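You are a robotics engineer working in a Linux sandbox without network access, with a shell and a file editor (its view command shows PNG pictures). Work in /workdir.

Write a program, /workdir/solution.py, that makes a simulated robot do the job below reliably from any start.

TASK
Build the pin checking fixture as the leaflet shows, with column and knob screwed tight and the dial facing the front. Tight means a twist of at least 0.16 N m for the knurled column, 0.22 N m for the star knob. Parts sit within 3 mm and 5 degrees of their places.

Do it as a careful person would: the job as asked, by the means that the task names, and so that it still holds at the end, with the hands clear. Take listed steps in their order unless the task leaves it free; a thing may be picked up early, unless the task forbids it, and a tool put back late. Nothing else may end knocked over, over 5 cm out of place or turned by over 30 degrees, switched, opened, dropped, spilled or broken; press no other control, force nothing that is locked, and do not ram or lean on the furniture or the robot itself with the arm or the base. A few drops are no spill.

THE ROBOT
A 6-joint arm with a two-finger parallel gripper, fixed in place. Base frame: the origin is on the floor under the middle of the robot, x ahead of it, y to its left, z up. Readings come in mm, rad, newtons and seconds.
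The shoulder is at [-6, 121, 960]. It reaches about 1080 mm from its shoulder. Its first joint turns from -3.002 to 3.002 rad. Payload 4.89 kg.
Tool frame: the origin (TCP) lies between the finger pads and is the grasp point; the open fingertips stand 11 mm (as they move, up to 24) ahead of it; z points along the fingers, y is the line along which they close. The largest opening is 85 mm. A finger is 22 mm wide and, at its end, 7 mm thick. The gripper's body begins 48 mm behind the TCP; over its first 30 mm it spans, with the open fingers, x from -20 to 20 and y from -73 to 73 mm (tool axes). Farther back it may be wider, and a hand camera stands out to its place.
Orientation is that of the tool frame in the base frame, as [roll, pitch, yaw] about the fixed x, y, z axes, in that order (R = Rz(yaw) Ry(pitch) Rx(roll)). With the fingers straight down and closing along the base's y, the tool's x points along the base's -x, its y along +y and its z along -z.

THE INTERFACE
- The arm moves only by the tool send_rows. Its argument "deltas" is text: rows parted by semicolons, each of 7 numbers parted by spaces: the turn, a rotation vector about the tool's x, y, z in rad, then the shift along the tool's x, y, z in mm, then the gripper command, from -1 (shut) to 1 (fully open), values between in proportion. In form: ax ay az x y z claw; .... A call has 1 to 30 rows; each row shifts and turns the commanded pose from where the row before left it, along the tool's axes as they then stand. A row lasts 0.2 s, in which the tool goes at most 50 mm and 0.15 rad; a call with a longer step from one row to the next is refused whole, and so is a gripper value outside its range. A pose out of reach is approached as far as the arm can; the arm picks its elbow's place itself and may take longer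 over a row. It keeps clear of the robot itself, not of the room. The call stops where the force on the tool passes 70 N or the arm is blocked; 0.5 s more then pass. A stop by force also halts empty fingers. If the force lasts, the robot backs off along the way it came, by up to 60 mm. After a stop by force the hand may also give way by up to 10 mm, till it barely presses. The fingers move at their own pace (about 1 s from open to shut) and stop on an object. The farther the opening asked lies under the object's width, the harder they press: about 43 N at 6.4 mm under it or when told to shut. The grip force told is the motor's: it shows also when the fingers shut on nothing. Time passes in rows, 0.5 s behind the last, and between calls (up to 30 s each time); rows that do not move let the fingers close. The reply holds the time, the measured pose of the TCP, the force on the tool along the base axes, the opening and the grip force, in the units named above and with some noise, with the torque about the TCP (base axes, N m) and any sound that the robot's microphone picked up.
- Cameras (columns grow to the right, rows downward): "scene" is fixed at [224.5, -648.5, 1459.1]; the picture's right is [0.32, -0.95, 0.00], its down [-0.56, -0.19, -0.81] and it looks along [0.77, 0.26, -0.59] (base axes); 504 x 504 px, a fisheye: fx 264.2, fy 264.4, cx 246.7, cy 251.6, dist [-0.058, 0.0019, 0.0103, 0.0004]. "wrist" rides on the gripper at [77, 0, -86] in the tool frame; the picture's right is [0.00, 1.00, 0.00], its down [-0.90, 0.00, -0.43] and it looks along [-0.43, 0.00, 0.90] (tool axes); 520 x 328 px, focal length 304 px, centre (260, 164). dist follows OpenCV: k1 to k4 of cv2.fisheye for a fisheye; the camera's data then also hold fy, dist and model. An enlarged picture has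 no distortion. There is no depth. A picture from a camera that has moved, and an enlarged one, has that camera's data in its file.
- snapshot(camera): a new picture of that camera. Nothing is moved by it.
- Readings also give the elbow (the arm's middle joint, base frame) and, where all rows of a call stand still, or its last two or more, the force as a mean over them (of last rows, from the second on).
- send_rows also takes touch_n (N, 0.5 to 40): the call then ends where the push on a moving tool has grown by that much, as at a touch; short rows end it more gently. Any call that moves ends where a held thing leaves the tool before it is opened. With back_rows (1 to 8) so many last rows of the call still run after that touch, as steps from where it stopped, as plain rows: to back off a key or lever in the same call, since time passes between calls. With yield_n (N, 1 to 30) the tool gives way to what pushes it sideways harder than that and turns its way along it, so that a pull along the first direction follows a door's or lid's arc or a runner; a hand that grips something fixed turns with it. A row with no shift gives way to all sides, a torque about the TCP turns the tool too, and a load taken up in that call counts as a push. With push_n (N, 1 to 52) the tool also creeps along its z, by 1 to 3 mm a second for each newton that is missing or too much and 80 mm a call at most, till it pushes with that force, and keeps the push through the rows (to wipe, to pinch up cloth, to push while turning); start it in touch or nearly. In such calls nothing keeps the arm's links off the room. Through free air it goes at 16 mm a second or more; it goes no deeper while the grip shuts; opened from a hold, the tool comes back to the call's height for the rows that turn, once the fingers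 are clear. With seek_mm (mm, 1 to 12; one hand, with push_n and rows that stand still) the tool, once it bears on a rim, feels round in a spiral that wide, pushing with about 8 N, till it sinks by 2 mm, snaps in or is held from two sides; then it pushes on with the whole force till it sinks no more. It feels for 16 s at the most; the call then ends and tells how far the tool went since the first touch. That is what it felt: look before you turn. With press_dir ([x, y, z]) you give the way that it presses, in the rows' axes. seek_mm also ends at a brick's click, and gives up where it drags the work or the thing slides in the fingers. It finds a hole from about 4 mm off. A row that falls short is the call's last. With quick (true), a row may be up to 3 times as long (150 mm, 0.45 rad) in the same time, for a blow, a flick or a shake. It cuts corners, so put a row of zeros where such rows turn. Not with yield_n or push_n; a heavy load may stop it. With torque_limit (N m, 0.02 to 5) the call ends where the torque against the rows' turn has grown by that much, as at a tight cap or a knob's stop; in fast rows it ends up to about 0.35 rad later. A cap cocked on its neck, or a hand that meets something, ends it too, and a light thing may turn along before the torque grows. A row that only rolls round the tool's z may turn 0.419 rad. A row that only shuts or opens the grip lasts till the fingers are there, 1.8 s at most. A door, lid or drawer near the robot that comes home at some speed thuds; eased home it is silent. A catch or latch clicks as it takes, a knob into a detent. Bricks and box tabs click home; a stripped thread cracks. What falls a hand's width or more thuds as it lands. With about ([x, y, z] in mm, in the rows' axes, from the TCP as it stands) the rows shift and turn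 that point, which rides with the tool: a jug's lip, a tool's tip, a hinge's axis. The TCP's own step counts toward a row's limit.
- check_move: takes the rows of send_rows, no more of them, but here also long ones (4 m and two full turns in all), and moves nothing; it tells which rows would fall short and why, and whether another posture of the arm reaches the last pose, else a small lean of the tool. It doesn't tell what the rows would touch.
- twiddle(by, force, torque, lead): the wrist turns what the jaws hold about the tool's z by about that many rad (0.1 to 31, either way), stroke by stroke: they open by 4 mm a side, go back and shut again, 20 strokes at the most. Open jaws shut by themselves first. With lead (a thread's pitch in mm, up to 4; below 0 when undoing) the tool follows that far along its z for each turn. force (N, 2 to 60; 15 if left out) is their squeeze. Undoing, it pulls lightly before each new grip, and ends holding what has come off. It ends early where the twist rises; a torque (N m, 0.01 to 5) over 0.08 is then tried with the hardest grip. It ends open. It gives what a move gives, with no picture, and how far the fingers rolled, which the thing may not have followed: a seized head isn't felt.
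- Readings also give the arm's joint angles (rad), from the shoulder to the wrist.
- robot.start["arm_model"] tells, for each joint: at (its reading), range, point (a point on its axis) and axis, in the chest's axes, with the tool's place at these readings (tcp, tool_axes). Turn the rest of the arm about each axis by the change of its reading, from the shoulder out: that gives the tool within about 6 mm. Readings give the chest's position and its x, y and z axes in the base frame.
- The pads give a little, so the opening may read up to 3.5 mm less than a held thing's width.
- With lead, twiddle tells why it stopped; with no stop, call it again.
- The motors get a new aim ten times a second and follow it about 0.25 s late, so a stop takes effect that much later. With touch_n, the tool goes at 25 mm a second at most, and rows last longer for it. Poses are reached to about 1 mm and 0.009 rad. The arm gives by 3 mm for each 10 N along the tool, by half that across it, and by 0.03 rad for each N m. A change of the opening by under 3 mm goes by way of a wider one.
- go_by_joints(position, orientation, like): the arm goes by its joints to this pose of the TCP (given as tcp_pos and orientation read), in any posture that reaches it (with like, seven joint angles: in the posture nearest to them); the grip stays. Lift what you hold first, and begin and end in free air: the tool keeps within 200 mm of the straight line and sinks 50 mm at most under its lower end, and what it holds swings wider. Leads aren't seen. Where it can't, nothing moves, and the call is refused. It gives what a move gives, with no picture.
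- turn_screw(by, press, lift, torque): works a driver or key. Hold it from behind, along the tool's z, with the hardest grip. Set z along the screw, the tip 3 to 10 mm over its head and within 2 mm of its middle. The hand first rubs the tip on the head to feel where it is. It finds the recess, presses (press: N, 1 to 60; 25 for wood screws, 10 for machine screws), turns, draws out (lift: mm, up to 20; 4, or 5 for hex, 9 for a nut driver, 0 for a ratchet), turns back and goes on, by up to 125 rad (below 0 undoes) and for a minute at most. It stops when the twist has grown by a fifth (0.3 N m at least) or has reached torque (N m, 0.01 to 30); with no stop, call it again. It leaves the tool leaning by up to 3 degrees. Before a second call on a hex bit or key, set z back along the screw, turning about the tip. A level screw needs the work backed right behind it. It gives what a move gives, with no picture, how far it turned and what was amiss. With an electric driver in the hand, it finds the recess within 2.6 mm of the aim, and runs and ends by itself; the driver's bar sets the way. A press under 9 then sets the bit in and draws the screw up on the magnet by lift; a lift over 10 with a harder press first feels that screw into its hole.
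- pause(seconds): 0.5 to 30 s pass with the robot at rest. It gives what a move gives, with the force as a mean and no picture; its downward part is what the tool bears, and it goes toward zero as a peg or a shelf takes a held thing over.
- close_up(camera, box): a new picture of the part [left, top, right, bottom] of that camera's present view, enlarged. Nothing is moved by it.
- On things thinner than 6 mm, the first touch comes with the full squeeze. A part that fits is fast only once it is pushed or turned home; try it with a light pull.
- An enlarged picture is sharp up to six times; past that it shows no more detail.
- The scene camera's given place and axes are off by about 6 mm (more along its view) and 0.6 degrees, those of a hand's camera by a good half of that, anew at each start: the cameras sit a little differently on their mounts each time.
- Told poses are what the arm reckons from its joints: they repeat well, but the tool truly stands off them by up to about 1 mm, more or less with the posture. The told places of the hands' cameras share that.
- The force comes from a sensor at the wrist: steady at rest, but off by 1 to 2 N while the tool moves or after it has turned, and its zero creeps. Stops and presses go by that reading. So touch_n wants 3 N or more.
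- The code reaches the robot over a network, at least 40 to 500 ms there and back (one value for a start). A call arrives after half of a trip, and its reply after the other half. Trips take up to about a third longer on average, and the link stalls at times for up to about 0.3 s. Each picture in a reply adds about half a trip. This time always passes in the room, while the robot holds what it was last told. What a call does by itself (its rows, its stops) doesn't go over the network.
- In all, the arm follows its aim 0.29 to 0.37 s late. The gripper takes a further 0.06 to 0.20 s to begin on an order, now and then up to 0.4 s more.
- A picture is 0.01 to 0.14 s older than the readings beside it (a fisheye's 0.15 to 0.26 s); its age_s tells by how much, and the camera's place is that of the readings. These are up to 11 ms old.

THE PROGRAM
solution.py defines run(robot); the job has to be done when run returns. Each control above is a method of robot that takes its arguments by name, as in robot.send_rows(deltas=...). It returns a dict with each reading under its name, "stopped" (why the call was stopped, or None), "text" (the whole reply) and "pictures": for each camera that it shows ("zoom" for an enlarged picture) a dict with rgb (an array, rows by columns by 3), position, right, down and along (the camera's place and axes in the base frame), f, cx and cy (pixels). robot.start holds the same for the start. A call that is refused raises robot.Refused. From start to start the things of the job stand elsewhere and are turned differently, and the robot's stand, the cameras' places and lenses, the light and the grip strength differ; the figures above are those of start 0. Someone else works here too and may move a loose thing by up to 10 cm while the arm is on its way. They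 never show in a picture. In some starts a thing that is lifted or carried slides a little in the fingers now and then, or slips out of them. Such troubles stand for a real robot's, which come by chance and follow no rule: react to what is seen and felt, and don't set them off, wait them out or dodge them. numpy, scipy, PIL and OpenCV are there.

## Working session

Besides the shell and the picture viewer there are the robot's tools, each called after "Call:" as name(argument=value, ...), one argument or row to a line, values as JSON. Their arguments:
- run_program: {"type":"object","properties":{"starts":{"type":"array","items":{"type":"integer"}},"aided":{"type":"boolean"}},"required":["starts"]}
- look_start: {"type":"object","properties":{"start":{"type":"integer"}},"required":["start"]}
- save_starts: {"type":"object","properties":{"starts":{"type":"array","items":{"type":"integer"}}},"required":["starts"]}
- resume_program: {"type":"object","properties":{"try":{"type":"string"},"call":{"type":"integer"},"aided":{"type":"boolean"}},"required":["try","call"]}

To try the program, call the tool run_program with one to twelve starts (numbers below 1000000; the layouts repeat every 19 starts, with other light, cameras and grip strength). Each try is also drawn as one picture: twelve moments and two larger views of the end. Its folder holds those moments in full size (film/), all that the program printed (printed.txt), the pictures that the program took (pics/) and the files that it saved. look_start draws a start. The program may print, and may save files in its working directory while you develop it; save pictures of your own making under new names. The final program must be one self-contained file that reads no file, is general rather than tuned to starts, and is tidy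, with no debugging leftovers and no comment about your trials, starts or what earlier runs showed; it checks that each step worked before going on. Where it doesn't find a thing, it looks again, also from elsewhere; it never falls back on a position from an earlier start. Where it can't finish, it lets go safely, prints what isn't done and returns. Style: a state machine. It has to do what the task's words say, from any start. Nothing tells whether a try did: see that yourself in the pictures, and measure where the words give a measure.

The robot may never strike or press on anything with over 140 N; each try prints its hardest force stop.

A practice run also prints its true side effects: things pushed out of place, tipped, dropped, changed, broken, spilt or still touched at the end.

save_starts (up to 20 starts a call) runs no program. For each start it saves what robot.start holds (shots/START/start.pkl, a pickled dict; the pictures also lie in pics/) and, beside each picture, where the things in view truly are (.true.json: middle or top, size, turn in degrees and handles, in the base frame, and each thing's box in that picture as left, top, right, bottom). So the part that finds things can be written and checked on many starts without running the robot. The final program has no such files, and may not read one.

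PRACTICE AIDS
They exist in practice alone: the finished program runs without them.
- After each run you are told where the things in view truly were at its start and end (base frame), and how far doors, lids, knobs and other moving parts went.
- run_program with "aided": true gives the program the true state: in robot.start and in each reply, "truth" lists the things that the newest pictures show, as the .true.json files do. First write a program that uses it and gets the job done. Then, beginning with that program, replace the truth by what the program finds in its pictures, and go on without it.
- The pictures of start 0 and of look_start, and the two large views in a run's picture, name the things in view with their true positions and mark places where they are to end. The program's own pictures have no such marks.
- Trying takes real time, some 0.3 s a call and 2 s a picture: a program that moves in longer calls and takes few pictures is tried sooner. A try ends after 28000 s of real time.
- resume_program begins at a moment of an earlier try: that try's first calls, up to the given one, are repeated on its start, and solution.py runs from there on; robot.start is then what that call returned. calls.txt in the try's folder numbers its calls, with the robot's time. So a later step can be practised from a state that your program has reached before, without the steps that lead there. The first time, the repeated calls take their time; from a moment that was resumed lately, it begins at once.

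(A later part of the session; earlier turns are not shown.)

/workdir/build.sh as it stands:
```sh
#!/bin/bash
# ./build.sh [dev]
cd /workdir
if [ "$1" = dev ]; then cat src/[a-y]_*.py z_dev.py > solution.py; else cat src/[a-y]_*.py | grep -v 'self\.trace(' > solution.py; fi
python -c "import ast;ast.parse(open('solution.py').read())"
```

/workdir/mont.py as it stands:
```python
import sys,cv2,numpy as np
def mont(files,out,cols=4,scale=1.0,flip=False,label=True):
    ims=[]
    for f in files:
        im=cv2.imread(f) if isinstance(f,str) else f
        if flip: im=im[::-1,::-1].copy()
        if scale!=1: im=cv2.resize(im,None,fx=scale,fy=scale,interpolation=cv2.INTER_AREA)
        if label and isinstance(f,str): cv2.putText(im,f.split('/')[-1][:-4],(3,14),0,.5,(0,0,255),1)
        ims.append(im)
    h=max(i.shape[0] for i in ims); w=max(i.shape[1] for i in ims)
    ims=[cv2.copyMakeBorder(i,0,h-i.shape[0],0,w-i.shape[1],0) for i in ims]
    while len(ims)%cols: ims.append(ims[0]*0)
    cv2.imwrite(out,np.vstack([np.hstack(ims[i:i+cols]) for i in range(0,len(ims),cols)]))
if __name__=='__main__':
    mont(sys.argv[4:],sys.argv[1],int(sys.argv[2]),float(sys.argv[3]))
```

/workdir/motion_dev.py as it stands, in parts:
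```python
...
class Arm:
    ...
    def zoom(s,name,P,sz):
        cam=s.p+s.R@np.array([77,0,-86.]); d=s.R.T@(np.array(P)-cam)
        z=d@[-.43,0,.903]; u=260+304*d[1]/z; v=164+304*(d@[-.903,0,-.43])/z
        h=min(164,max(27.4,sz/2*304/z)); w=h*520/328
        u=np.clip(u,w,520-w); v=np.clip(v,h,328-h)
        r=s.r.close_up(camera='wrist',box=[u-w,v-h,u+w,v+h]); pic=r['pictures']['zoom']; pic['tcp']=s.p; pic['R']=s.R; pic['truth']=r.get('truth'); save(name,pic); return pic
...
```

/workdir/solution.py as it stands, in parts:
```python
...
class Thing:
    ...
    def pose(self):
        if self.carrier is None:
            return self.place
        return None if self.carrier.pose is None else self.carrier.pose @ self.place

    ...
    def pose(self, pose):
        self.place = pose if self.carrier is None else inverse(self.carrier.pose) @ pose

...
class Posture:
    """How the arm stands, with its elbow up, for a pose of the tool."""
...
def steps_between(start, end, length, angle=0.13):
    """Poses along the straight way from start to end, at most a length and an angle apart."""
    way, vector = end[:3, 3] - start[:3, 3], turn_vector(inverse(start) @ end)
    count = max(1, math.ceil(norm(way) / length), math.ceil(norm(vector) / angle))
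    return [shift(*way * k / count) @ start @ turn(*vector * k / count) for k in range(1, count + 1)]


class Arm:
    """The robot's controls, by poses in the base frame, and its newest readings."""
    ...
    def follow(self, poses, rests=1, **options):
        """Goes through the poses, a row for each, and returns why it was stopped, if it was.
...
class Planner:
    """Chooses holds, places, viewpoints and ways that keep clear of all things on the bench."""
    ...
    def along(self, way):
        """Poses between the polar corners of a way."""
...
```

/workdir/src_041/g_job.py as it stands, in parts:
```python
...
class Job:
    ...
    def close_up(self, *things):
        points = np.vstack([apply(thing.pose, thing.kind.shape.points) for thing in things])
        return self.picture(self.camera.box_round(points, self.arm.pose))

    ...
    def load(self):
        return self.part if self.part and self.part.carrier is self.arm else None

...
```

```bash
cd /workdir && cat z_dev.py; ./build.sh; cat >> solution.py <<'E'


def run(robot):
    arm = Arm(robot)
    def go(polar):
        a = Posture(arm.pose).polar
        planner = Planner(None, None)
        poses = planner.along([a, np.r_[a[:2], max(a[2], 1150), a[3:]], np.array(polar, float)])
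        arm.follow([p for pair in zip([arm.pose] + poses[:-1], poses) for p in steps_between(*pair, 46, 0.145)])
    for bearing in (0.9, 0.6, 0.3, 0.0, -0.35):
        for radius, lean in ((820, 0.55), (330, 0.0)):
            go([bearing, radius, 1150, lean, 0, 0])
            r = robot.snapshot(camera='wrist')
            print(np.round(arm.pose[:3, 3]), [t for t in r.get('truth', []) if 'washer' in str(t)])
    r = robot.snapshot(camera='scene')
    print([t for t in r.get('truth', []) if 'washer' in str(t)])
E
```

```text
# ---------------------------------------------------------------- development only
import pickle, time, traceback
np.set_printoptions(precision=2, suppress=True, linewidth=200)


class Recorder:
    def __init__(self, robot):
        self._robot, self.start, self.Refused = robot, robot.start, robot.Refused
        self.log = [('start', {}, self._lean(robot.start))]

    def _lean(self, reply):
        return {k: ({n: {a: b for a, b in p.items() if a != 'rgb'} for n, p in v.items()} if k == 'pictures' else v)
                for k, v in reply.items()}

    def __getattr__(self, name):
        def call(**kw):
            try:
                reply = getattr(self._robot, name)(**kw)
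            except self.Refused as e:
                self.log.append((name, kw, {'refused': str(e)}))
                raise
            self.log.append((name, kw, self._lean(reply)))
            return reply
        return call


NAMES = {'base': 'fixture base', 'block': 'parts block', 'cradle': 'pin cradle', 'left vee block': 'vee block', 'right vee block': 'vee block'}


def brief(pose):
    return np.r_[pose[:3, 3], turn_vector(pose) / DEGREE]


def truth_pose(thing, t):
    rest = thing.kind.rests[0]
    pts = apply(rest, thing.kind.shape.points)
    yaw = t['yaw'] * DEGREE
    return shift(*t['centre']) @ turn(z=yaw) @ shift(*-(pts.min(0) + pts.max(0)) / 2) @ rest


PATIENCE = 20
STATES = 'survey calibrate choose hunt examine locate prepare aim grip lift carry seat screw tighten release set_down verify inspect recover finish'.split()


def dump_state(job):
    w = job.world
    names = {id(t): t.name for t in w.things}
    return dict(things={t.name: (names.get(id(t.carrier)), t.place, (t.last_seen, getattr(t, 'last_rest', None)), list(t.false_leads)) for t in w.things},
                maps=(np.packbits(w.bare), np.packbits(w.on_bench), np.packbits(w.clutter), w.border), shaken=job.shaken,
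                camera=(job.camera.correction, job.camera.bench_tint, job.camera.mount, job.camera.plain.focal, job.camera.plain.centre, job.camera.plain.size))


def load_state(job, state):
    w = job.world
    named = {t.name: t for t in w.things}
    for name, (carrier, place, last_seen, leads) in state['things'].items():
        t = named[name]
        t.carrier, t.place, (t.last_seen, t.last_rest), t.false_leads = named.get(carrier), place, last_seen, leads
    w.bare, w.on_bench, w.clutter = (np.unpackbits(m)[:w.bare.size].reshape(w.bare.shape).astype(bool) for m in state['maps'][:3])
    w.border, job.shaken, job.calibrated = state['maps'][3], state['shaken'], True
    c = job.camera
    c.correction, c.bench_tint, c.mount, c.plain.focal, c.plain.centre, c.plain.size = state['camera']


RESUME = None
DROPS = 0
EXPERIMENT = None


class DevJob(Job):
    def __init__(self, robot):
        if RESUME:
            robot.start = dict(robot.pause(seconds=0.5), pictures=robot.snapshot(camera='wrist')['pictures'])
        super().__init__(robot)
        self.states = {}
        if RESUME:
            load_state(self, RESUME)
            self.survey = (lambda: EXPERIMENT(self)) if EXPERIMENT else (lambda: self.choose)
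        for name in STATES:
            self.wrap(name, getattr(self, name))
        self.dice = np.random.default_rng(int(robot.start['pictures']['wrist']['rgb'].sum()))
        self.to_drop = [self.world.parts[k] for k in self.dice.permutation(12)[:DROPS]] if isinstance(DROPS, int) else [self.world.named[n] for n in DROPS]

    def travel(self, goal):
        if self.load in self.to_drop and self.plan.fitting:
            self.to_drop.remove(self.load)
            route = self.planner.route(self.arm.pose, goal, self.arm.opening, self.load)
            k = self.dice.integers(0, len(route) - 1)
            if k:
                self.arm.follow(route[:k], 0)
            self.arm.opening = min(OPEN, self.arm.width + 12)
            self.arm.follow(route[k:k + 3], 1)
            self.arm.set_opening(0, 2)
            print('INJECTED DROP', self.load.name, 'row', k, 'of', len(route), self.arm.pose[:3, 3].round(), 'base', self.world.base.middle.round())
            raise Trouble('dropped')
        super().travel(goal)

    def wrap(self, name, state):
        def wrapped():
            return self.enter(state)
        wrapped.__name__ = name
        setattr(self, name, wrapped)

    def enter(self, state):
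        print('>>', state.__name__, self.part.name if self.part else '', 'call', len(self.robot.log) - 1, 't=%.0f' % self.arm.reply['time'])
        if state.__name__ == 'choose':
            self.states[len(self.robot.log) - 1] = dump_state(self)
        if state.__name__ == 'release':
            self.at_release = self.arm.pose, self.part.place if self.load else None
        result = state()
        if state.__name__ == 'verify' and self.at_release[1] is not None and self.part.pose is not None:
            tool, place = self.at_release
            true = inverse(tool) @ self.part.pose
            print('   IN-HAND error (tool frame)', true[:3, 3] - place[:3, 3], 'tilt %.1f' % (angle_between(true[:3, 2], place[:3, 2]) / DEGREE))
        if state.__name__ == 'calibrate':
            self.use_truth()
        if state.__name__ == 'prepare' and self.plan:
            p = self.plan
            print('   plan', self.part.name, 'FIT' if p.fitting else 'MOVE', 'w', p.width, 'open', p.opening, 'lean pick %.0f' % (lean_of(self.part.pose @ p.hold) / DEGREE),
                  'tips', apply(p.hold, [0, 0, finger_reach(p.width)]).round(1), 'goal', brief(p.goal).round(0))
        return result

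    def use_truth(self):
        truth = {(t['name'], tuple(t['centre'])): t for _, _, r in self.robot.log for t in r.get('truth') or []}
        truth = list(truth.values())
        for thing in self.world.things if truth else ():
            if thing.carrier:
                continue
            if thing is self.world.leaflet:
                print('   leaflet', None if thing.pose is None else brief(thing.pose)[[0, 1, 5]], [t['centre'] for t in truth if t['name'] == 'leaflet'][:1])
                continue
            c = [t for t in truth if t['name'] == NAMES.get(thing.name, thing.name)]
            if not c:
                print('   no truth for', thing.name)
                continue
            t = min(c, key=lambda t: norm(thing.middle - t['centre'])) if thing.pose is not None else c[0]
            truth.remove(t)
            if thing.pose is None or norm(thing.middle - t['centre']) > 6:
                print('   WRONG', thing.name, None if thing.pose is None else thing.middle, t['centre'])

    def trace(self, what, *more):
        arm, out = self.arm, []
        for m in more:
            if isinstance(m, Match):
                part = next((t for t in more if isinstance(t, Thing)), self.part)
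                old = self.world.base.pose if what == 'base' else part.pose
                frame = arm.pose if what == 'load' else self.world.base.pose if what in ('verify', 'inspect') else np.eye(4)
                d = np.r_[frame[:3, :3].T @ (m.pose[:3, 3] - old[:3, 3]), frame[:3, :3].T @ turn_vector(m.pose @ inverse(old)) / DEGREE]
                out.append('s=%.2f seen=%.2f ' % (m.support, m.seen) + (str(brief(m.pose)[[0, 1, 2, 5]]) if what == 'base' else str(d)))
            elif what == 'examine' and isinstance(m, np.ndarray):
                mid = apply(m, self.part.kind.shape.middle)
                out.append('%s tilt %.0f' % (mid.round(), math.degrees(math.acos(np.clip(m[2, 2], -1, 1)))))
                T = [t for _, _, r in self.robot.log for t in r.get('truth') or [] if t['name'] == NAMES.get(self.part.name, self.part.name)][-2:]
                if T:
                    t = min(T, key=lambda t: norm(mid - t['centre']))
                    out.append('TRUE d=%.1f tilt %d' % (norm(mid - t['centre']), t['tilt']))
            elif isinstance(m, np.ndarray) and m.ndim == 2:
                out.append('off %s F %s w %.1f %s' % (np.r_[arm.pose[:3, 3] - m[:3, 3], turn_vector(arm.pose @ inverse(m)) / DEGREE],
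                                                   np.array(arm.reply.get('mean force', arm.reply['wrist_force'])), arm.width, (arm.reply['stopped'] or '').split('; the comm')[0].replace('the force on the tool changed by as much as was asked', 'touch')))
                extra = [l for l in arm.reply['text'].split('\n') if ':' not in l or l.split(':')[0] not in arm.reply]
                out.append(' '.join(extra)[:300] if what == 'twiddle' else '')
            else:
                out.append(m.name if isinstance(m, Thing) else str(m))
        if what == 'calibration':
            out.append(str(brief(self.camera.correction)))
        print('  ', what, *out)


def run(robot):
    import sys
    robot = Recorder(robot)
    job = DevJob(robot)
    out, sys.stdout = sys.stdout, open('trace.txt', 'w')
    try:
        job.run()
    except Exception:
        print(traceback.format_exc())
    finally:
        pickle.dump(robot.log, open('log.pkl', 'wb'))
        pickle.dump(job.states, open('states.pkl', 'wb'))
        sys.stdout.close()
        sys.stdout = out
```

Call:
resume_program(
  try="041_start205",
  call=323,
  aided=true,
)

```text
start 205: the program ran to its end; ended at 747 s after 21 calls; force stops 0; side effects: none; picture: runs/042_start205/film.png
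truly, at the start (base frame, mm): fixture base middle [612.0, 266.0, 759.0], turned 82.0 degrees; vee block middle [611.0, 545.0, 753.0], turned 123.0 degrees; vee block middle [643.0, 399.0, 753.0], turned -28.0 degrees; reference pin middle [534.0, 582.0, 763.0], turned -8.0 degrees; end stop middle [554.0, 46.0, 764.0], turned 174.0 degrees; height sleeve middle [478.0, 414.0, 750.0], turned -120.0 degrees; gauge arm middle [463.0, 59.0, 747.0], turned -66.0 degrees; thick washer middle [449.0, 496.0, 744.0], turned -180.0 degrees; dial gauge middle [781.0, -72.0, 750.0], turned -84.0 degrees; knurled column middle [543.0, 511.0, 783.0], turned 96.0 degrees; star knob middle [613.0, 638.0, 752.0], turned 99.0 degrees; pin cradle middle [534.0, 582.0, 750.0], turned -98.0 degrees
truly, at the end (base frame, mm): fixture base middle [612.0, 266.0, 759.0], turned 82.0 degrees; gauge arm middle [605.0, 266.0, 821.0], turned 80.0 degrees; brass bush middle [615.0, 32.0, 751.0], turned -15.0 degrees; dial gauge middle [781.0, -72.0, 750.0], turned -84.0 degrees; knurled column middle [592.0, 269.0, 808.0], turned 163.0 degrees; star knob middle [613.0, 638.0, 752.0], turned 99.0 degrees; blue lead middle [486.0, -245.0, 743.0]
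[ 570.  641. 1150.] []
[ 311.  314. 1151.] []
[ 738.  463. 1149.] []
[ 391.  227. 1151.] []
[ 843.  242. 1149.] []
[ 375.   99. 1150.] []
[ 880.   -0. 1150.] []
[ 390.    2. 1148.] []
[ 831. -281. 1149.] []
[ 370. -113. 1148.] []
[]
```

```bash
cd /workdir && ./build.sh && cmp solution.py final_041.py; ls runs/042_start205/pics | tail -30; python - <<'E'
import glob
from mont import mont
fs=sorted(glob.glob('/workdir/runs/042_start205/pics/*wrist.png'))[-10:]+sorted(glob.glob('/workdir/runs/042_start205/pics/*scene.png'))[-1:]
mont(fs,'/workdir/pics/d.png',3)
E
```

```text
363_wrist.json
363_wrist.png
365_wrist.json
365_wrist.png
368_wrist.json
368_wrist.png
370_wrist.json
370_wrist.png
372_wrist.json
372_wrist.png
374_wrist.json
374_wrist.png
376_wrist.json
376_wrist.png
378_wrist.json
378_wrist.png
380_wrist.json
380_wrist.png
382_wrist.json
382_wrist.png
384_wrist.json
384_wrist.png
385_scene.json
385_scene.png
```

View /workdir/pics/d.png

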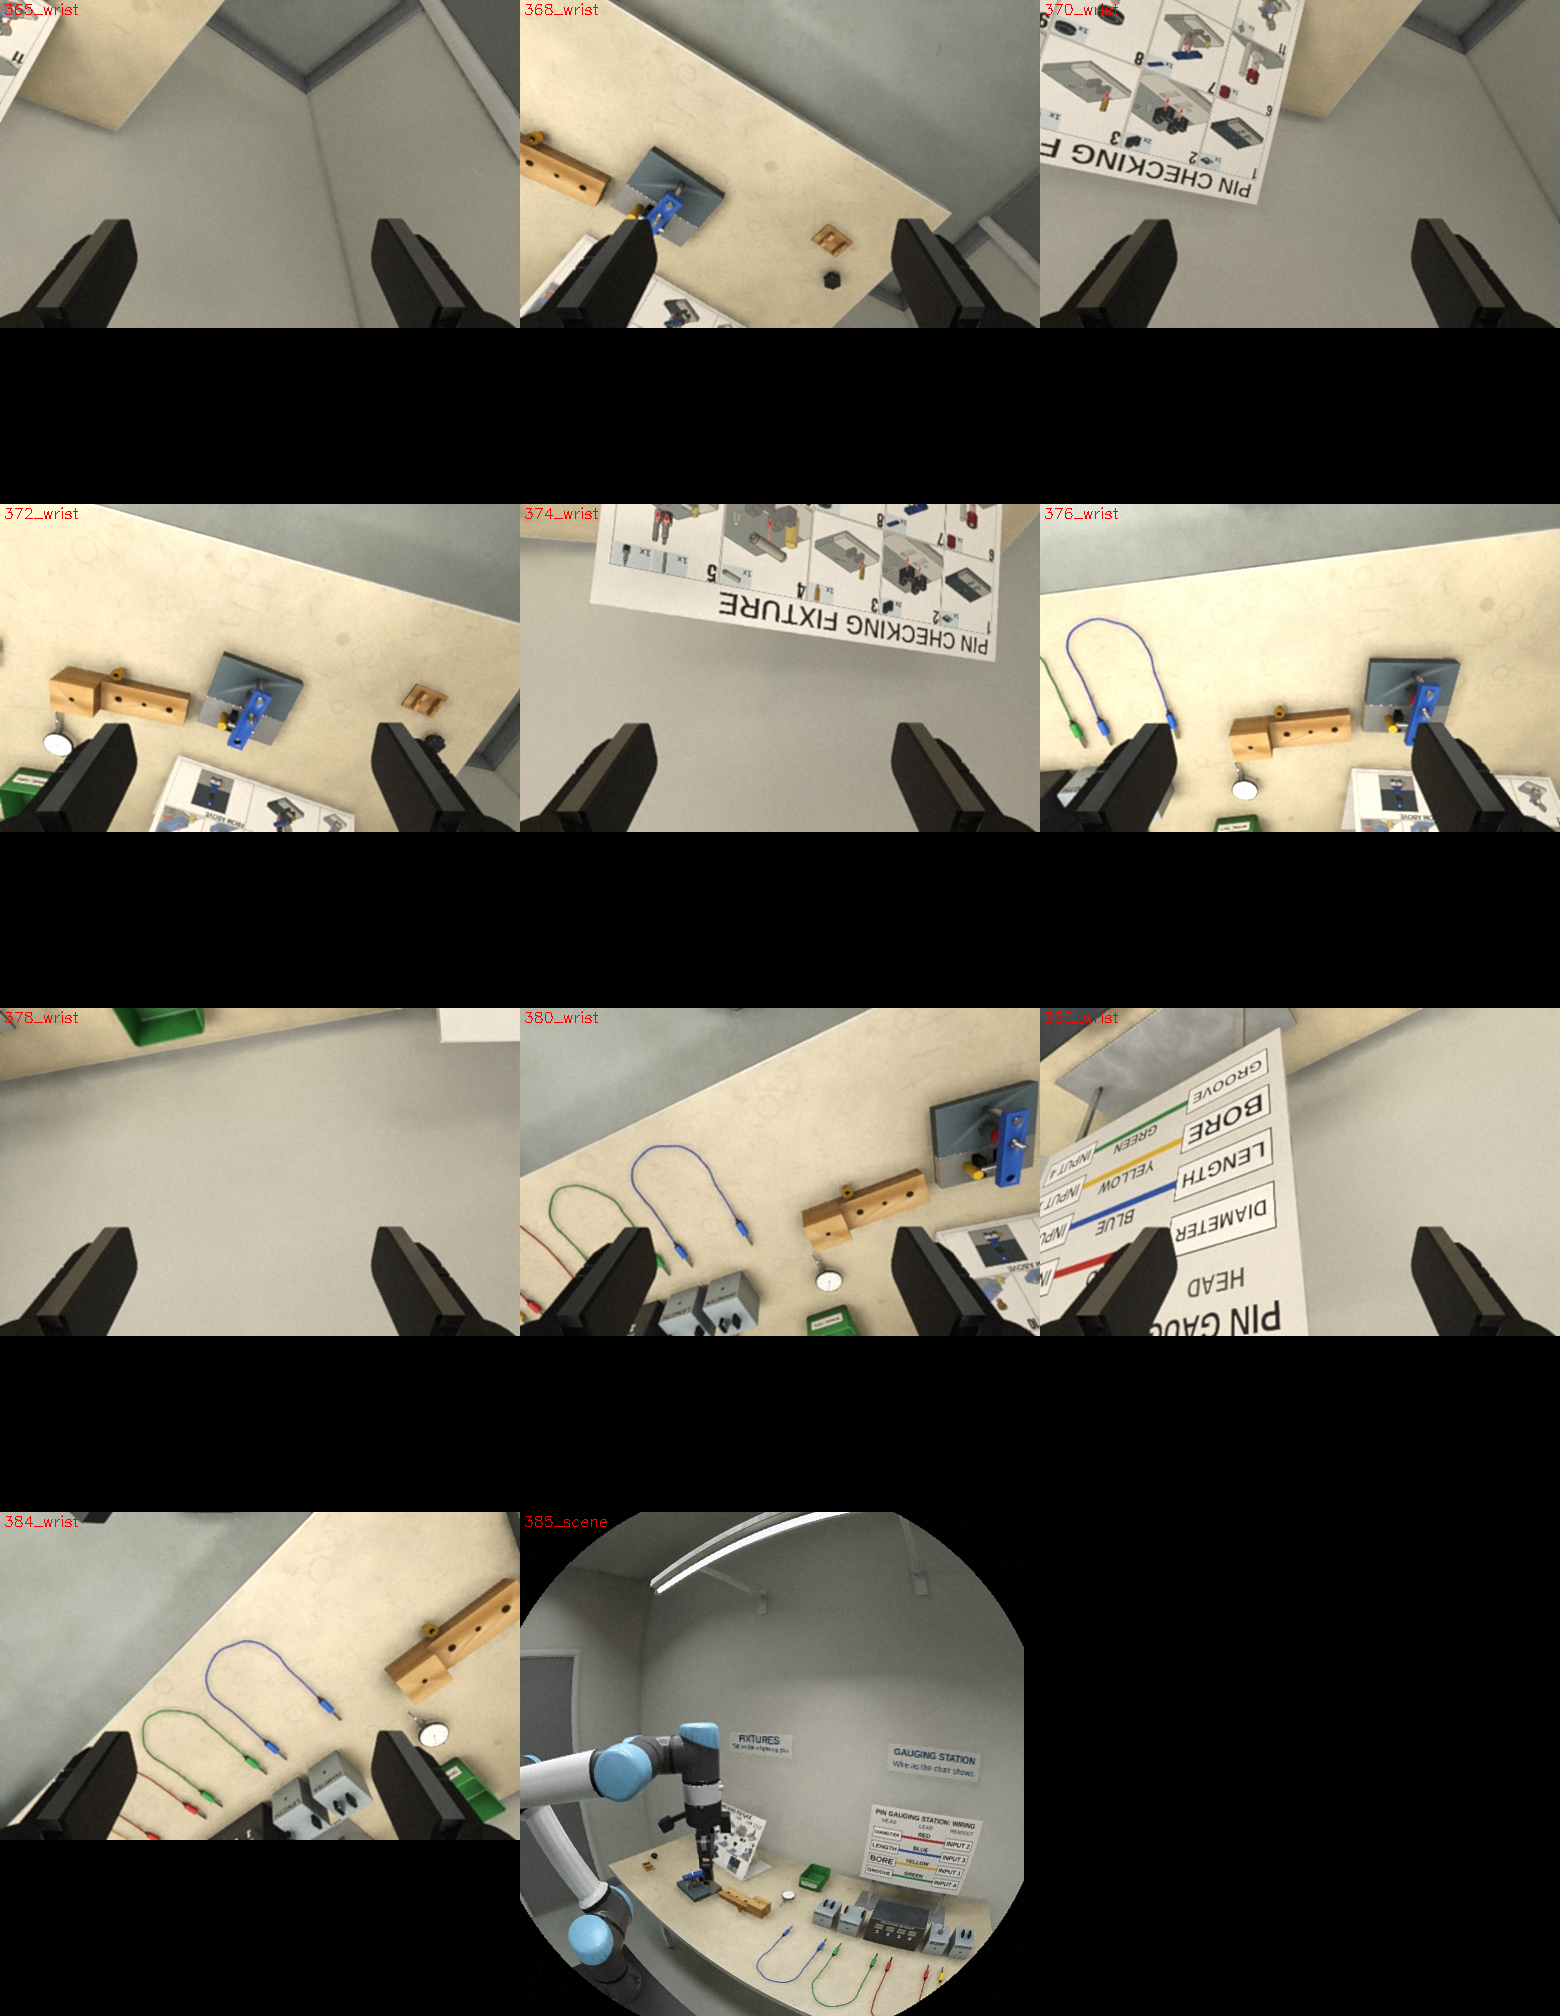

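```bash
cd /workdir && cat > solution.py <<'E'
def run(robot):
    print(robot.start['text'][:900])
    for k in range(14):
        r = robot.close_up(camera='scene', box=[40, 300, 300, 504])
        print(r['time'], [(t['centre'], t.get('tilt')) for t in r.get('truth', []) if 'washer' in t['name']], r.get('sound'))
    print(robot.pause(seconds=3)['text'][:900])
E
```

```text
(no output)
```

Call:
resume_program(
  try="041_start205",
  call=320,
  aided=true,
)

```text
start 205: the program crashed; ended at 703 s after 1 calls; force stops 0; side effects: none; picture: runs/043_start205/film.png
truly, at the start (base frame, mm): fixture base middle [612.0, 266.0, 759.0], turned 82.0 degrees; vee block middle [611.0, 545.0, 753.0], turned 123.0 degrees; vee block middle [643.0, 399.0, 753.0], turned -28.0 degrees; reference pin middle [534.0, 582.0, 763.0], turned -8.0 degrees; end stop middle [554.0, 46.0, 764.0], turned 174.0 degrees; height sleeve middle [478.0, 414.0, 750.0], turned -120.0 degrees; gauge arm middle [463.0, 59.0, 747.0], turned -66.0 degrees; thick washer middle [449.0, 496.0, 744.0], turned -180.0 degrees; dial gauge middle [781.0, -72.0, 750.0], turned -84.0 degrees; knurled column middle [543.0, 511.0, 783.0], turned 96.0 degrees; star knob middle [613.0, 638.0, 752.0], turned 99.0 degrees; pin cradle middle [534.0, 582.0, 750.0], turned -98.0 degrees
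truly, at the end (base frame, mm): fixture base middle [612.0, 266.0, 759.0], turned 82.0 degrees; vee block middle [652.0, 277.0, 771.0], turned 83.0 degrees; vee block middle [647.0, 244.0, 771.0], turned -98.0 degrees; reference pin middle [650.0, 262.0, 785.0], turned -8.0 degrees; end stop middle [645.0, 228.0, 776.0], turned -100.0 degrees; guide rod middle [560.0, 273.0, 790.0], turned 82.0 degrees; height sleeve middle [592.0, 269.0, 804.0], turned -38.0 degrees; gauge arm middle [605.0, 266.0, 821.0], turned 80.0 degrees; brass bush middle [615.0, 32.0, 751.0], turned -15.0 degrees; dial gauge middle [781.0, -72.0, 750.0], turned -84.0 degrees; knurled column middle [592.0, 269.0, 808.0], turned 163.0 degrees; star knob middle [613.0, 638.0, 752.0], turned 99.0 degrees; parts block middle [660.0, 50.0, 767.0], turned -90.0 degrees; leaflet middle [910.0, 349.0, 873.0], turned -100.0 degrees; pin cradle middle [535.0, 582.0, 750.0], turned -98.0 degrees
time: 702.6
tcp_pos: [592.5, 266.9, 972.8]
orientation: [-3.131, 0.001, 2.218]
wrist_force: [0.7, 0.0, -0.6]
wrist_torque: [-0.02, 0.11, -0.01]
width: 8.1
finger_force: 0.1
joint angles: [0.239, 0.29, 0.0, 1.677, 1.958, 1.576, 1.162]
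elbow: [176.1, 36.0, 1367.0]
joints allow a turn about the tool's z of: [1.745, -4.189]
chest position: [-0.1, -0.1, 959.9]
chest axes: [[1.0, 0.0, 0.0], [0.0, 1.0, 0.0], [0.0, 0.0, 1.0]]
Traceback (most recent call last):
  File "solution.py", line 5, in run
    print(r['time'], [(t['centre'], t.get('tilt')) for t in r.get('truth', []) if 'washer' in t['name']], r.get('sound'))
          ~^^^^^^^^
KeyError: 'time'
```

```bash
cd /workdir && ./build.sh && cmp solution.py final_041.py
```

```text
(no output)
```

```bash
cd /workdir && cat > solution.py <<'E'
def run(robot):
    for k in range(16):
        r = robot.close_up(camera='scene', box=[40, 330, 260, 504])
        print(k, [(t['centre'], t.get('tilt')) for t in r.get('truth') or [] if 'washer' in t['name']], r.get('sound'))
    print(robot.pause(seconds=3)['text'][:900])
E
```

```text
(no output)
```

Call:
resume_program(
  try="041_start205",
  call=320,
  aided=true,
)

```text
start 205: the program ran to its end; ended at 709 s after 17 calls; force stops 0; side effects: none; picture: runs/044_start205/film.png
truly, at the start (base frame, mm): fixture base middle [612.0, 266.0, 759.0], turned 82.0 degrees; vee block middle [611.0, 545.0, 753.0], turned 123.0 degrees; vee block middle [643.0, 399.0, 753.0], turned -28.0 degrees; reference pin middle [534.0, 582.0, 763.0], turned -8.0 degrees; end stop middle [554.0, 46.0, 764.0], turned 174.0 degrees; height sleeve middle [478.0, 414.0, 750.0], turned -120.0 degrees; gauge arm middle [463.0, 59.0, 747.0], turned -66.0 degrees; thick washer middle [449.0, 496.0, 744.0], turned -180.0 degrees; dial gauge middle [781.0, -72.0, 750.0], turned -84.0 degrees; knurled column middle [543.0, 511.0, 783.0], turned 96.0 degrees; star knob middle [613.0, 638.0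, 752.0], turned 99.0 degrees; pin cradle middle [534.0, 582.0, 750.0], turned -98.0 degrees
truly, at the end (base frame, mm): fixture base middle [612.0, 266.0, 759.0], turned 82.0 degrees; vee block middle [652.0, 277.0, 771.0], turned 83.0 degrees; vee block middle [647.0, 244.0, 771.0], turned -98.0 degrees; reference pin middle [650.0, 262.0, 785.0], turned -8.0 degrees; end stop middle [645.0, 228.0, 776.0], turned -100.0 degrees; guide rod middle [560.0, 273.0, 790.0], turned 82.0 degrees; height sleeve middle [592.0, 269.0, 804.0], turned -38.0 degrees; gauge arm middle [605.0, 266.0, 821.0], turned 80.0 degrees; brass bush middle [615.0, 32.0, 751.0], turned -15.0 degrees; dial gauge middle [781.0, -72.0, 750.0], turned -84.0 degrees; knurled column middle [592.0, 269.0, 808.0], turned 163.0 degrees; star knob middle [613.0, 638.0, 752.0], turned 99.0 degrees; parts block middle [660.0, 50.0, 767.0], turned -90.0 degrees; leaflet middle [910.0, 349.0, 873.0], turned -100.0 degrees; pin cradle middle [535.0, 582.0, 750.0], turned -98.0 degrees
0 [] None
1 [] None
2 [] None
3 [] None
4 [] None
5 [] None
6 [] None
7 [] None
8 [] None
9 [] None
10 [] None
11 [] None
12 [] None
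13 [] None
14 [] None
15 [] None
time: 709.1
tcp_pos: [592.5, 266.9, 972.7]
orientation: [-3.131, 0.001, 2.218]
wrist_force: [0.4, -0.1, -0.5]
mean force: [0.41, -0.09, -0.45]
wrist_torque: [0.0, 0.05, -0.01]
width: 8.1
finger_force: 0.0
joint angles: [0.239, 0.29, 0.0, 1.677, 1.958, 1.576, 1.162]
elbow: [176.1, 36.0, 1367.0]
chest position: [-0.1, -0.1, 959.9]
chest axes: [[1.0, 0.0, 0.0], [0.0, 1.0, 0.0], [0.0, 0.0, 1.0]]
```

```bash
cd /workdir && ./build.sh && cmp solution.py final_041.py; python - <<'E'
import glob
from mont import mont
fs=sorted(glob.glob('/workdir/runs/044_start205/pics/*zoom.png'))[-16:]
print(fs)
mont(fs[:8]+fs[-1:],'/workdir/pics/d.png',3)
E
```

```text
['/workdir/runs/044_start205/pics/362_zoom.png', '/workdir/runs/044_start205/pics/363_zoom.png', '/workdir/runs/044_start205/pics/364_zoom.png', '/workdir/runs/044_start205/pics/365_zoom.png', '/workdir/runs/044_start205/pics/366_zoom.png', '/workdir/runs/044_start205/pics/367_zoom.png', '/workdir/runs/044_start205/pics/368_zoom.png', '/workdir/runs/044_start205/pics/369_zoom.png', '/workdir/runs/044_start205/pics/370_zoom.png', '/workdir/runs/044_start205/pics/371_zoom.png', '/workdir/runs/044_start205/pics/372_zoom.png', '/workdir/runs/044_start205/pics/373_zoom.png', '/workdir/runs/044_start205/pics/374_zoom.png', '/workdir/runs/044_start205/pics/375_zoom.png', '/workdir/runs/044_start205/pics/376_zoom.png', '/workdir/runs/044_start205/pics/377_zoom.png']
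```

View /workdir/pics/d.png

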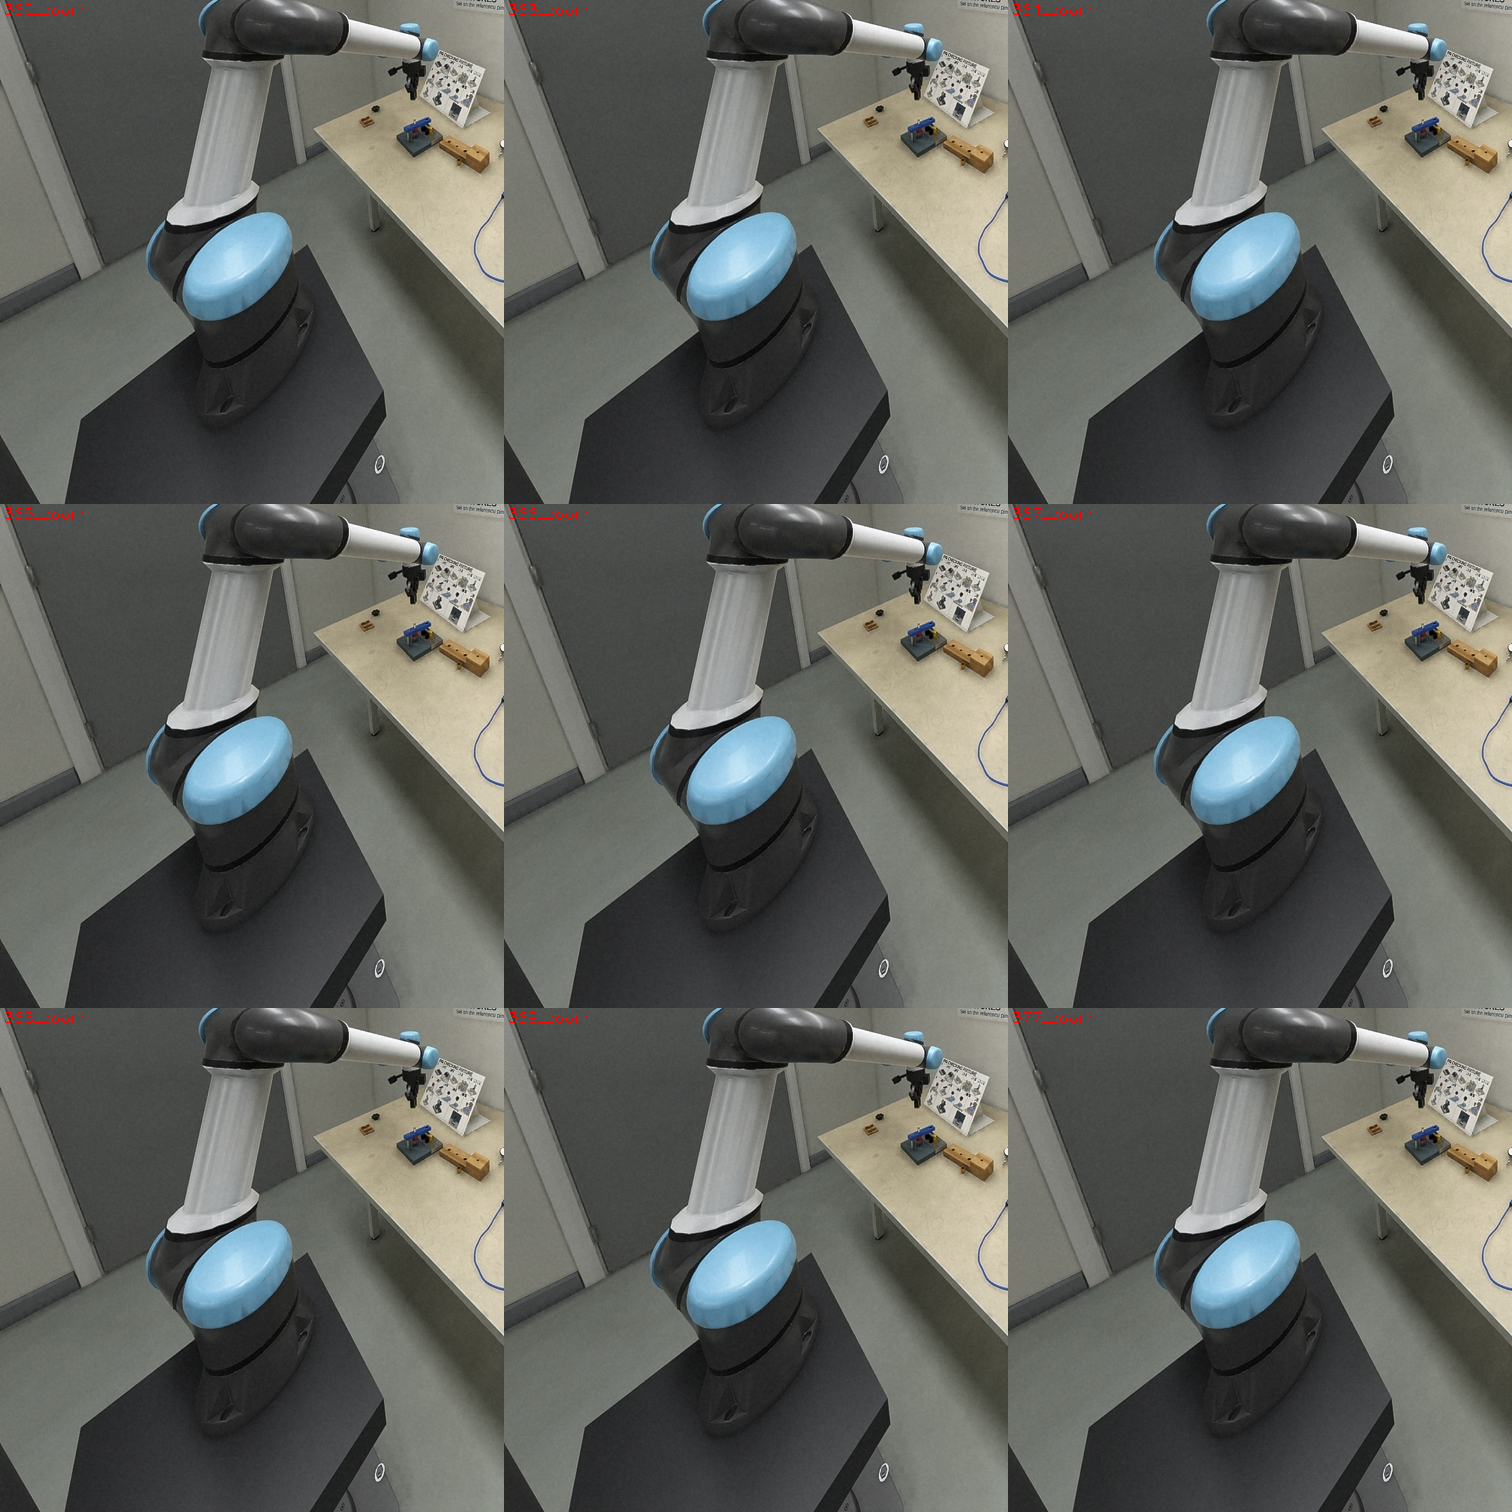

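```bash
cd /workdir && python - <<'E'
import glob,pickle
for f in sorted(glob.glob('runs/0[34]*/log.pkl')):
    L=pickle.load(open(f,'rb'))
    for i,(n,kw,r) in enumerate(L):
        if 'left the tool' in (r.get('stopped') or ''):
            prev=[l[2]['width'] for l in L[:i] if 'width' in l[2]][-1]
            print(f.split('/')[1],i,prev,r['width'],r['finger_force'],round(r['tcp_pos'][2]),[l for l in r['text'].split('\n') if 'sound' in l or 'thud' in l])
E
cat > solution.py <<'E'
def run(robot):
    r = robot.snapshot(camera='wrist')
    print([(t['centre'], t.get('tilt')) for t in r.get('truth') or [] if 'washer' in t['name']])
    for box in ([130, 100, 390, 328], [170, 20, 350, 160]):
        r = robot.close_up(camera='wrist', box=box)
        print([(t['centre'], t.get('tilt')) for t in r.get('truth') or [] if 'washer' in t['name']])
    r = robot.close_up(camera='scene', box=[170, 290, 254, 374])
    print([(t['centre'], t.get('tilt')) for t in r.get('truth') or [] if 'washer' in t['name']])
E
```

```text
032_start79 78 12.0 0.0 26.8 956 ['heard: thud']
032_start79 127 36.0 0.0 28.4 952 ['heard: thud']
032_start79 160 36.0 0.0 29.2 957 ['heard: thud']
032_start79 570 33.5 0.0 29.0 951 []
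032_start82 245 23.7 0.0 26.3 944 ['heard: thud']
032_start84 46 11.9 0.0 19.3 821 []
032_start84 121 11.9 0.0 21.9 824 []
033_start104 44 12.0 0.0 21.1 954 []
033_start89 148 12.0 0.0 19.5 816 []
036_start110 44 12.0 0.0 24.4 956 ['heard: thud']
036_start110 543 55.6 0.0 23.0 965 []
036_start115 105 14.8 0.0 30.6 824 []
036_start115 305 28.1 0.0 30.1 982 ['heard: thud']
036_start118 286 28.1 0.0 17.9 982 []
036_start118 319 28.1 0.0 17.8 981 []
039_start1076 219 12.0 0.0 28.6 997 ['heard: thud']
040_start122 75 12.2 0.0 31.2 955 ['heard: thud']
040_start122 388 33.6 0.0 31.7 946 []
```

Call:
resume_program(
  try="041_start205",
  call=320,
  aided=true,
)

```text
start 205: the program ran to its end; ended at 703 s after 4 calls; force stops 0; side effects: none; picture: runs/045_start205/film.png
truly, at the start (base frame, mm): fixture base middle [612.0, 266.0, 759.0], turned 82.0 degrees; vee block middle [611.0, 545.0, 753.0], turned 123.0 degrees; vee block middle [643.0, 399.0, 753.0], turned -28.0 degrees; reference pin middle [534.0, 582.0, 763.0], turned -8.0 degrees; end stop middle [554.0, 46.0, 764.0], turned 174.0 degrees; height sleeve middle [478.0, 414.0, 750.0], turned -120.0 degrees; gauge arm middle [463.0, 59.0, 747.0], turned -66.0 degrees; thick washer middle [449.0, 496.0, 744.0], turned -180.0 degrees; dial gauge middle [781.0, -72.0, 750.0], turned -84.0 degrees; knurled column middle [543.0, 511.0, 783.0], turned 96.0 degrees; star knob middle [613.0, 638.0, 752.0], turned 99.0 degrees; pin cradle middle [534.0, 582.0, 750.0], turned -98.0 degrees
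truly, at the end (base frame, mm): fixture base middle [612.0, 266.0, 759.0], turned 82.0 degrees; vee block middle [652.0, 277.0, 771.0], turned 83.0 degrees; vee block middle [647.0, 244.0, 771.0], turned -98.0 degrees; reference pin middle [650.0, 262.0, 785.0], turned -8.0 degrees; end stop middle [645.0, 228.0, 776.0], turned -100.0 degrees; guide rod middle [560.0, 273.0, 790.0], turned 82.0 degrees; height sleeve middle [592.0, 269.0, 804.0], turned -38.0 degrees; gauge arm middle [605.0, 266.0, 821.0], turned 80.0 degrees; brass bush middle [615.0, 32.0, 751.0], turned -15.0 degrees; dial gauge middle [781.0, -72.0, 750.0], turned -84.0 degrees; knurled column middle [592.0, 269.0, 808.0], turned 163.0 degrees; star knob middle [613.0, 638.0, 752.0], turned 99.0 degrees; parts block middle [660.0, 50.0, 767.0], turned -90.0 degrees; leaflet middle [910.0, 349.0, 873.0], turned -100.0 degrees; pin cradle middle [535.0, 582.0, 750.0], turned -98.0 degrees
[]
[]
[]
[]
```

```bash
cd /workdir && ./build.sh && cmp solution.py final_041.py; python - <<'E'
import glob
from mont import mont
fs=sorted(glob.glob('/workdir/runs/045_start205/pics/*.png'))[-4:]
print(fs)
mont(fs,'/workdir/pics/d.png',2)
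E
```

```text
['/workdir/runs/045_start205/pics/362_wrist.png', '/workdir/runs/045_start205/pics/363_zoom.png', '/workdir/runs/045_start205/pics/364_zoom.png', '/workdir/runs/045_start205/pics/365_zoom.png']
```

View /workdir/pics/d.png

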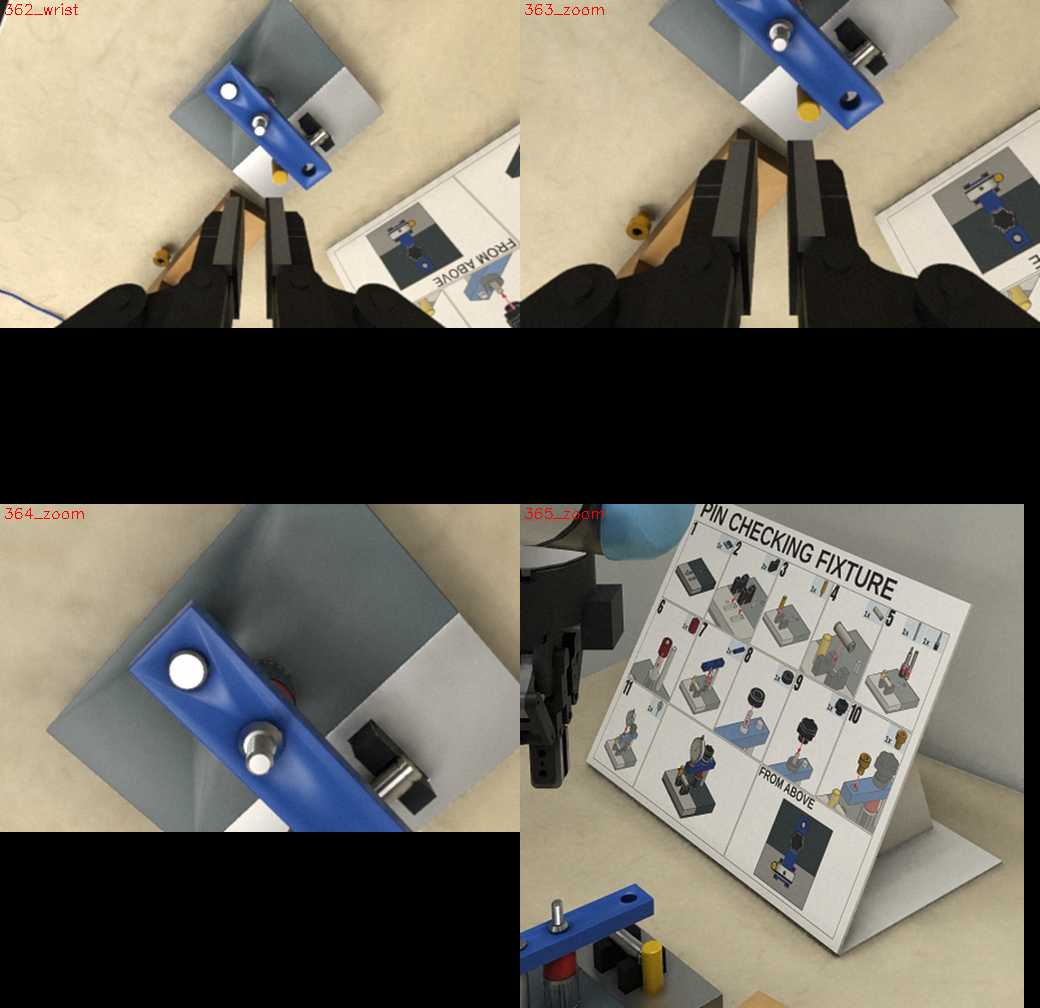

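```bash
cd /workdir && cat > solution.py <<'E'
def run(robot):
    robot.pause(seconds=3)
    for top in (270, 345, 420):
        for left in (60, 135, 210, 285, 360):
            r = robot.close_up(camera='scene', box=[left, top, left + 84, top + 84])
            print(left, top, [(t['centre'], t.get('tilt')) for t in r.get('truth') or [] if 'washer' in t['name']])
E
```

```text
(no output)
```

Call:
resume_program(
  try="041_start205",
  call=320,
  aided=true,
)

```text
start 205: the program ran to its end; ended at 709 s after 16 calls; force stops 0; side effects: none; picture: runs/046_start205/film.png
truly, at the start (base frame, mm): fixture base middle [612.0, 266.0, 759.0], turned 82.0 degrees; vee block middle [611.0, 545.0, 753.0], turned 123.0 degrees; vee block middle [643.0, 399.0, 753.0], turned -28.0 degrees; reference pin middle [534.0, 582.0, 763.0], turned -8.0 degrees; end stop middle [554.0, 46.0, 764.0], turned 174.0 degrees; height sleeve middle [478.0, 414.0, 750.0], turned -120.0 degrees; gauge arm middle [463.0, 59.0, 747.0], turned -66.0 degrees; thick washer middle [449.0, 496.0, 744.0], turned -180.0 degrees; dial gauge middle [781.0, -72.0, 750.0], turned -84.0 degrees; knurled column middle [543.0, 511.0, 783.0], turned 96.0 degrees; star knob middle [613.0, 638.0, 752.0], turned 99.0 degrees; pin cradle middle [534.0, 582.0, 750.0], turned -98.0 degrees
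truly, at the end (base frame, mm): fixture base middle [612.0, 266.0, 759.0], turned 82.0 degrees; vee block middle [652.0, 277.0, 771.0], turned 83.0 degrees; reference pin middle [650.0, 262.0, 785.0], turned -8.0 degrees; end stop middle [645.0, 228.0, 776.0], turned -100.0 degrees; guide rod middle [560.0, 273.0, 790.0], turned 82.0 degrees; gauge arm middle [605.0, 266.0, 821.0], turned 80.0 degrees; brass bush middle [615.0, 32.0, 751.0], turned -15.0 degrees; dial gauge middle [781.0, -72.0, 750.0], turned -84.0 degrees; knurled column middle [592.0, 269.0, 808.0], turned 163.0 degrees; star knob middle [613.0, 638.0, 752.0], turned 99.0 degrees; parts block middle [660.0, 50.0, 767.0], turned -90.0 degrees; leaflet middle [910.0, 349.0, 873.0], turned -100.0 degrees; pin cradle middle [535.0, 582.0, 750.0], turned -98.0 degrees
60 270 []
135 270 []
210 270 []
285 270 []
360 270 []
60 345 []
135 345 []
210 345 []
285 345 []
360 345 []
60 420 []
135 420 []
210 420 []
285 420 []
360 420 []
```

```bash
cd /workdir && ./build.sh && cmp solution.py final_041.py; python - <<'E'
import glob
from mont import mont
fs=sorted(glob.glob('/workdir/runs/046_start205/pics/*.png'))[-15:]
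mont([fs[i] for i in (1,2,3,6,7,8,11,12,13)],'/workdir/pics/d.png',3)
E
```

```text
(no output)
```

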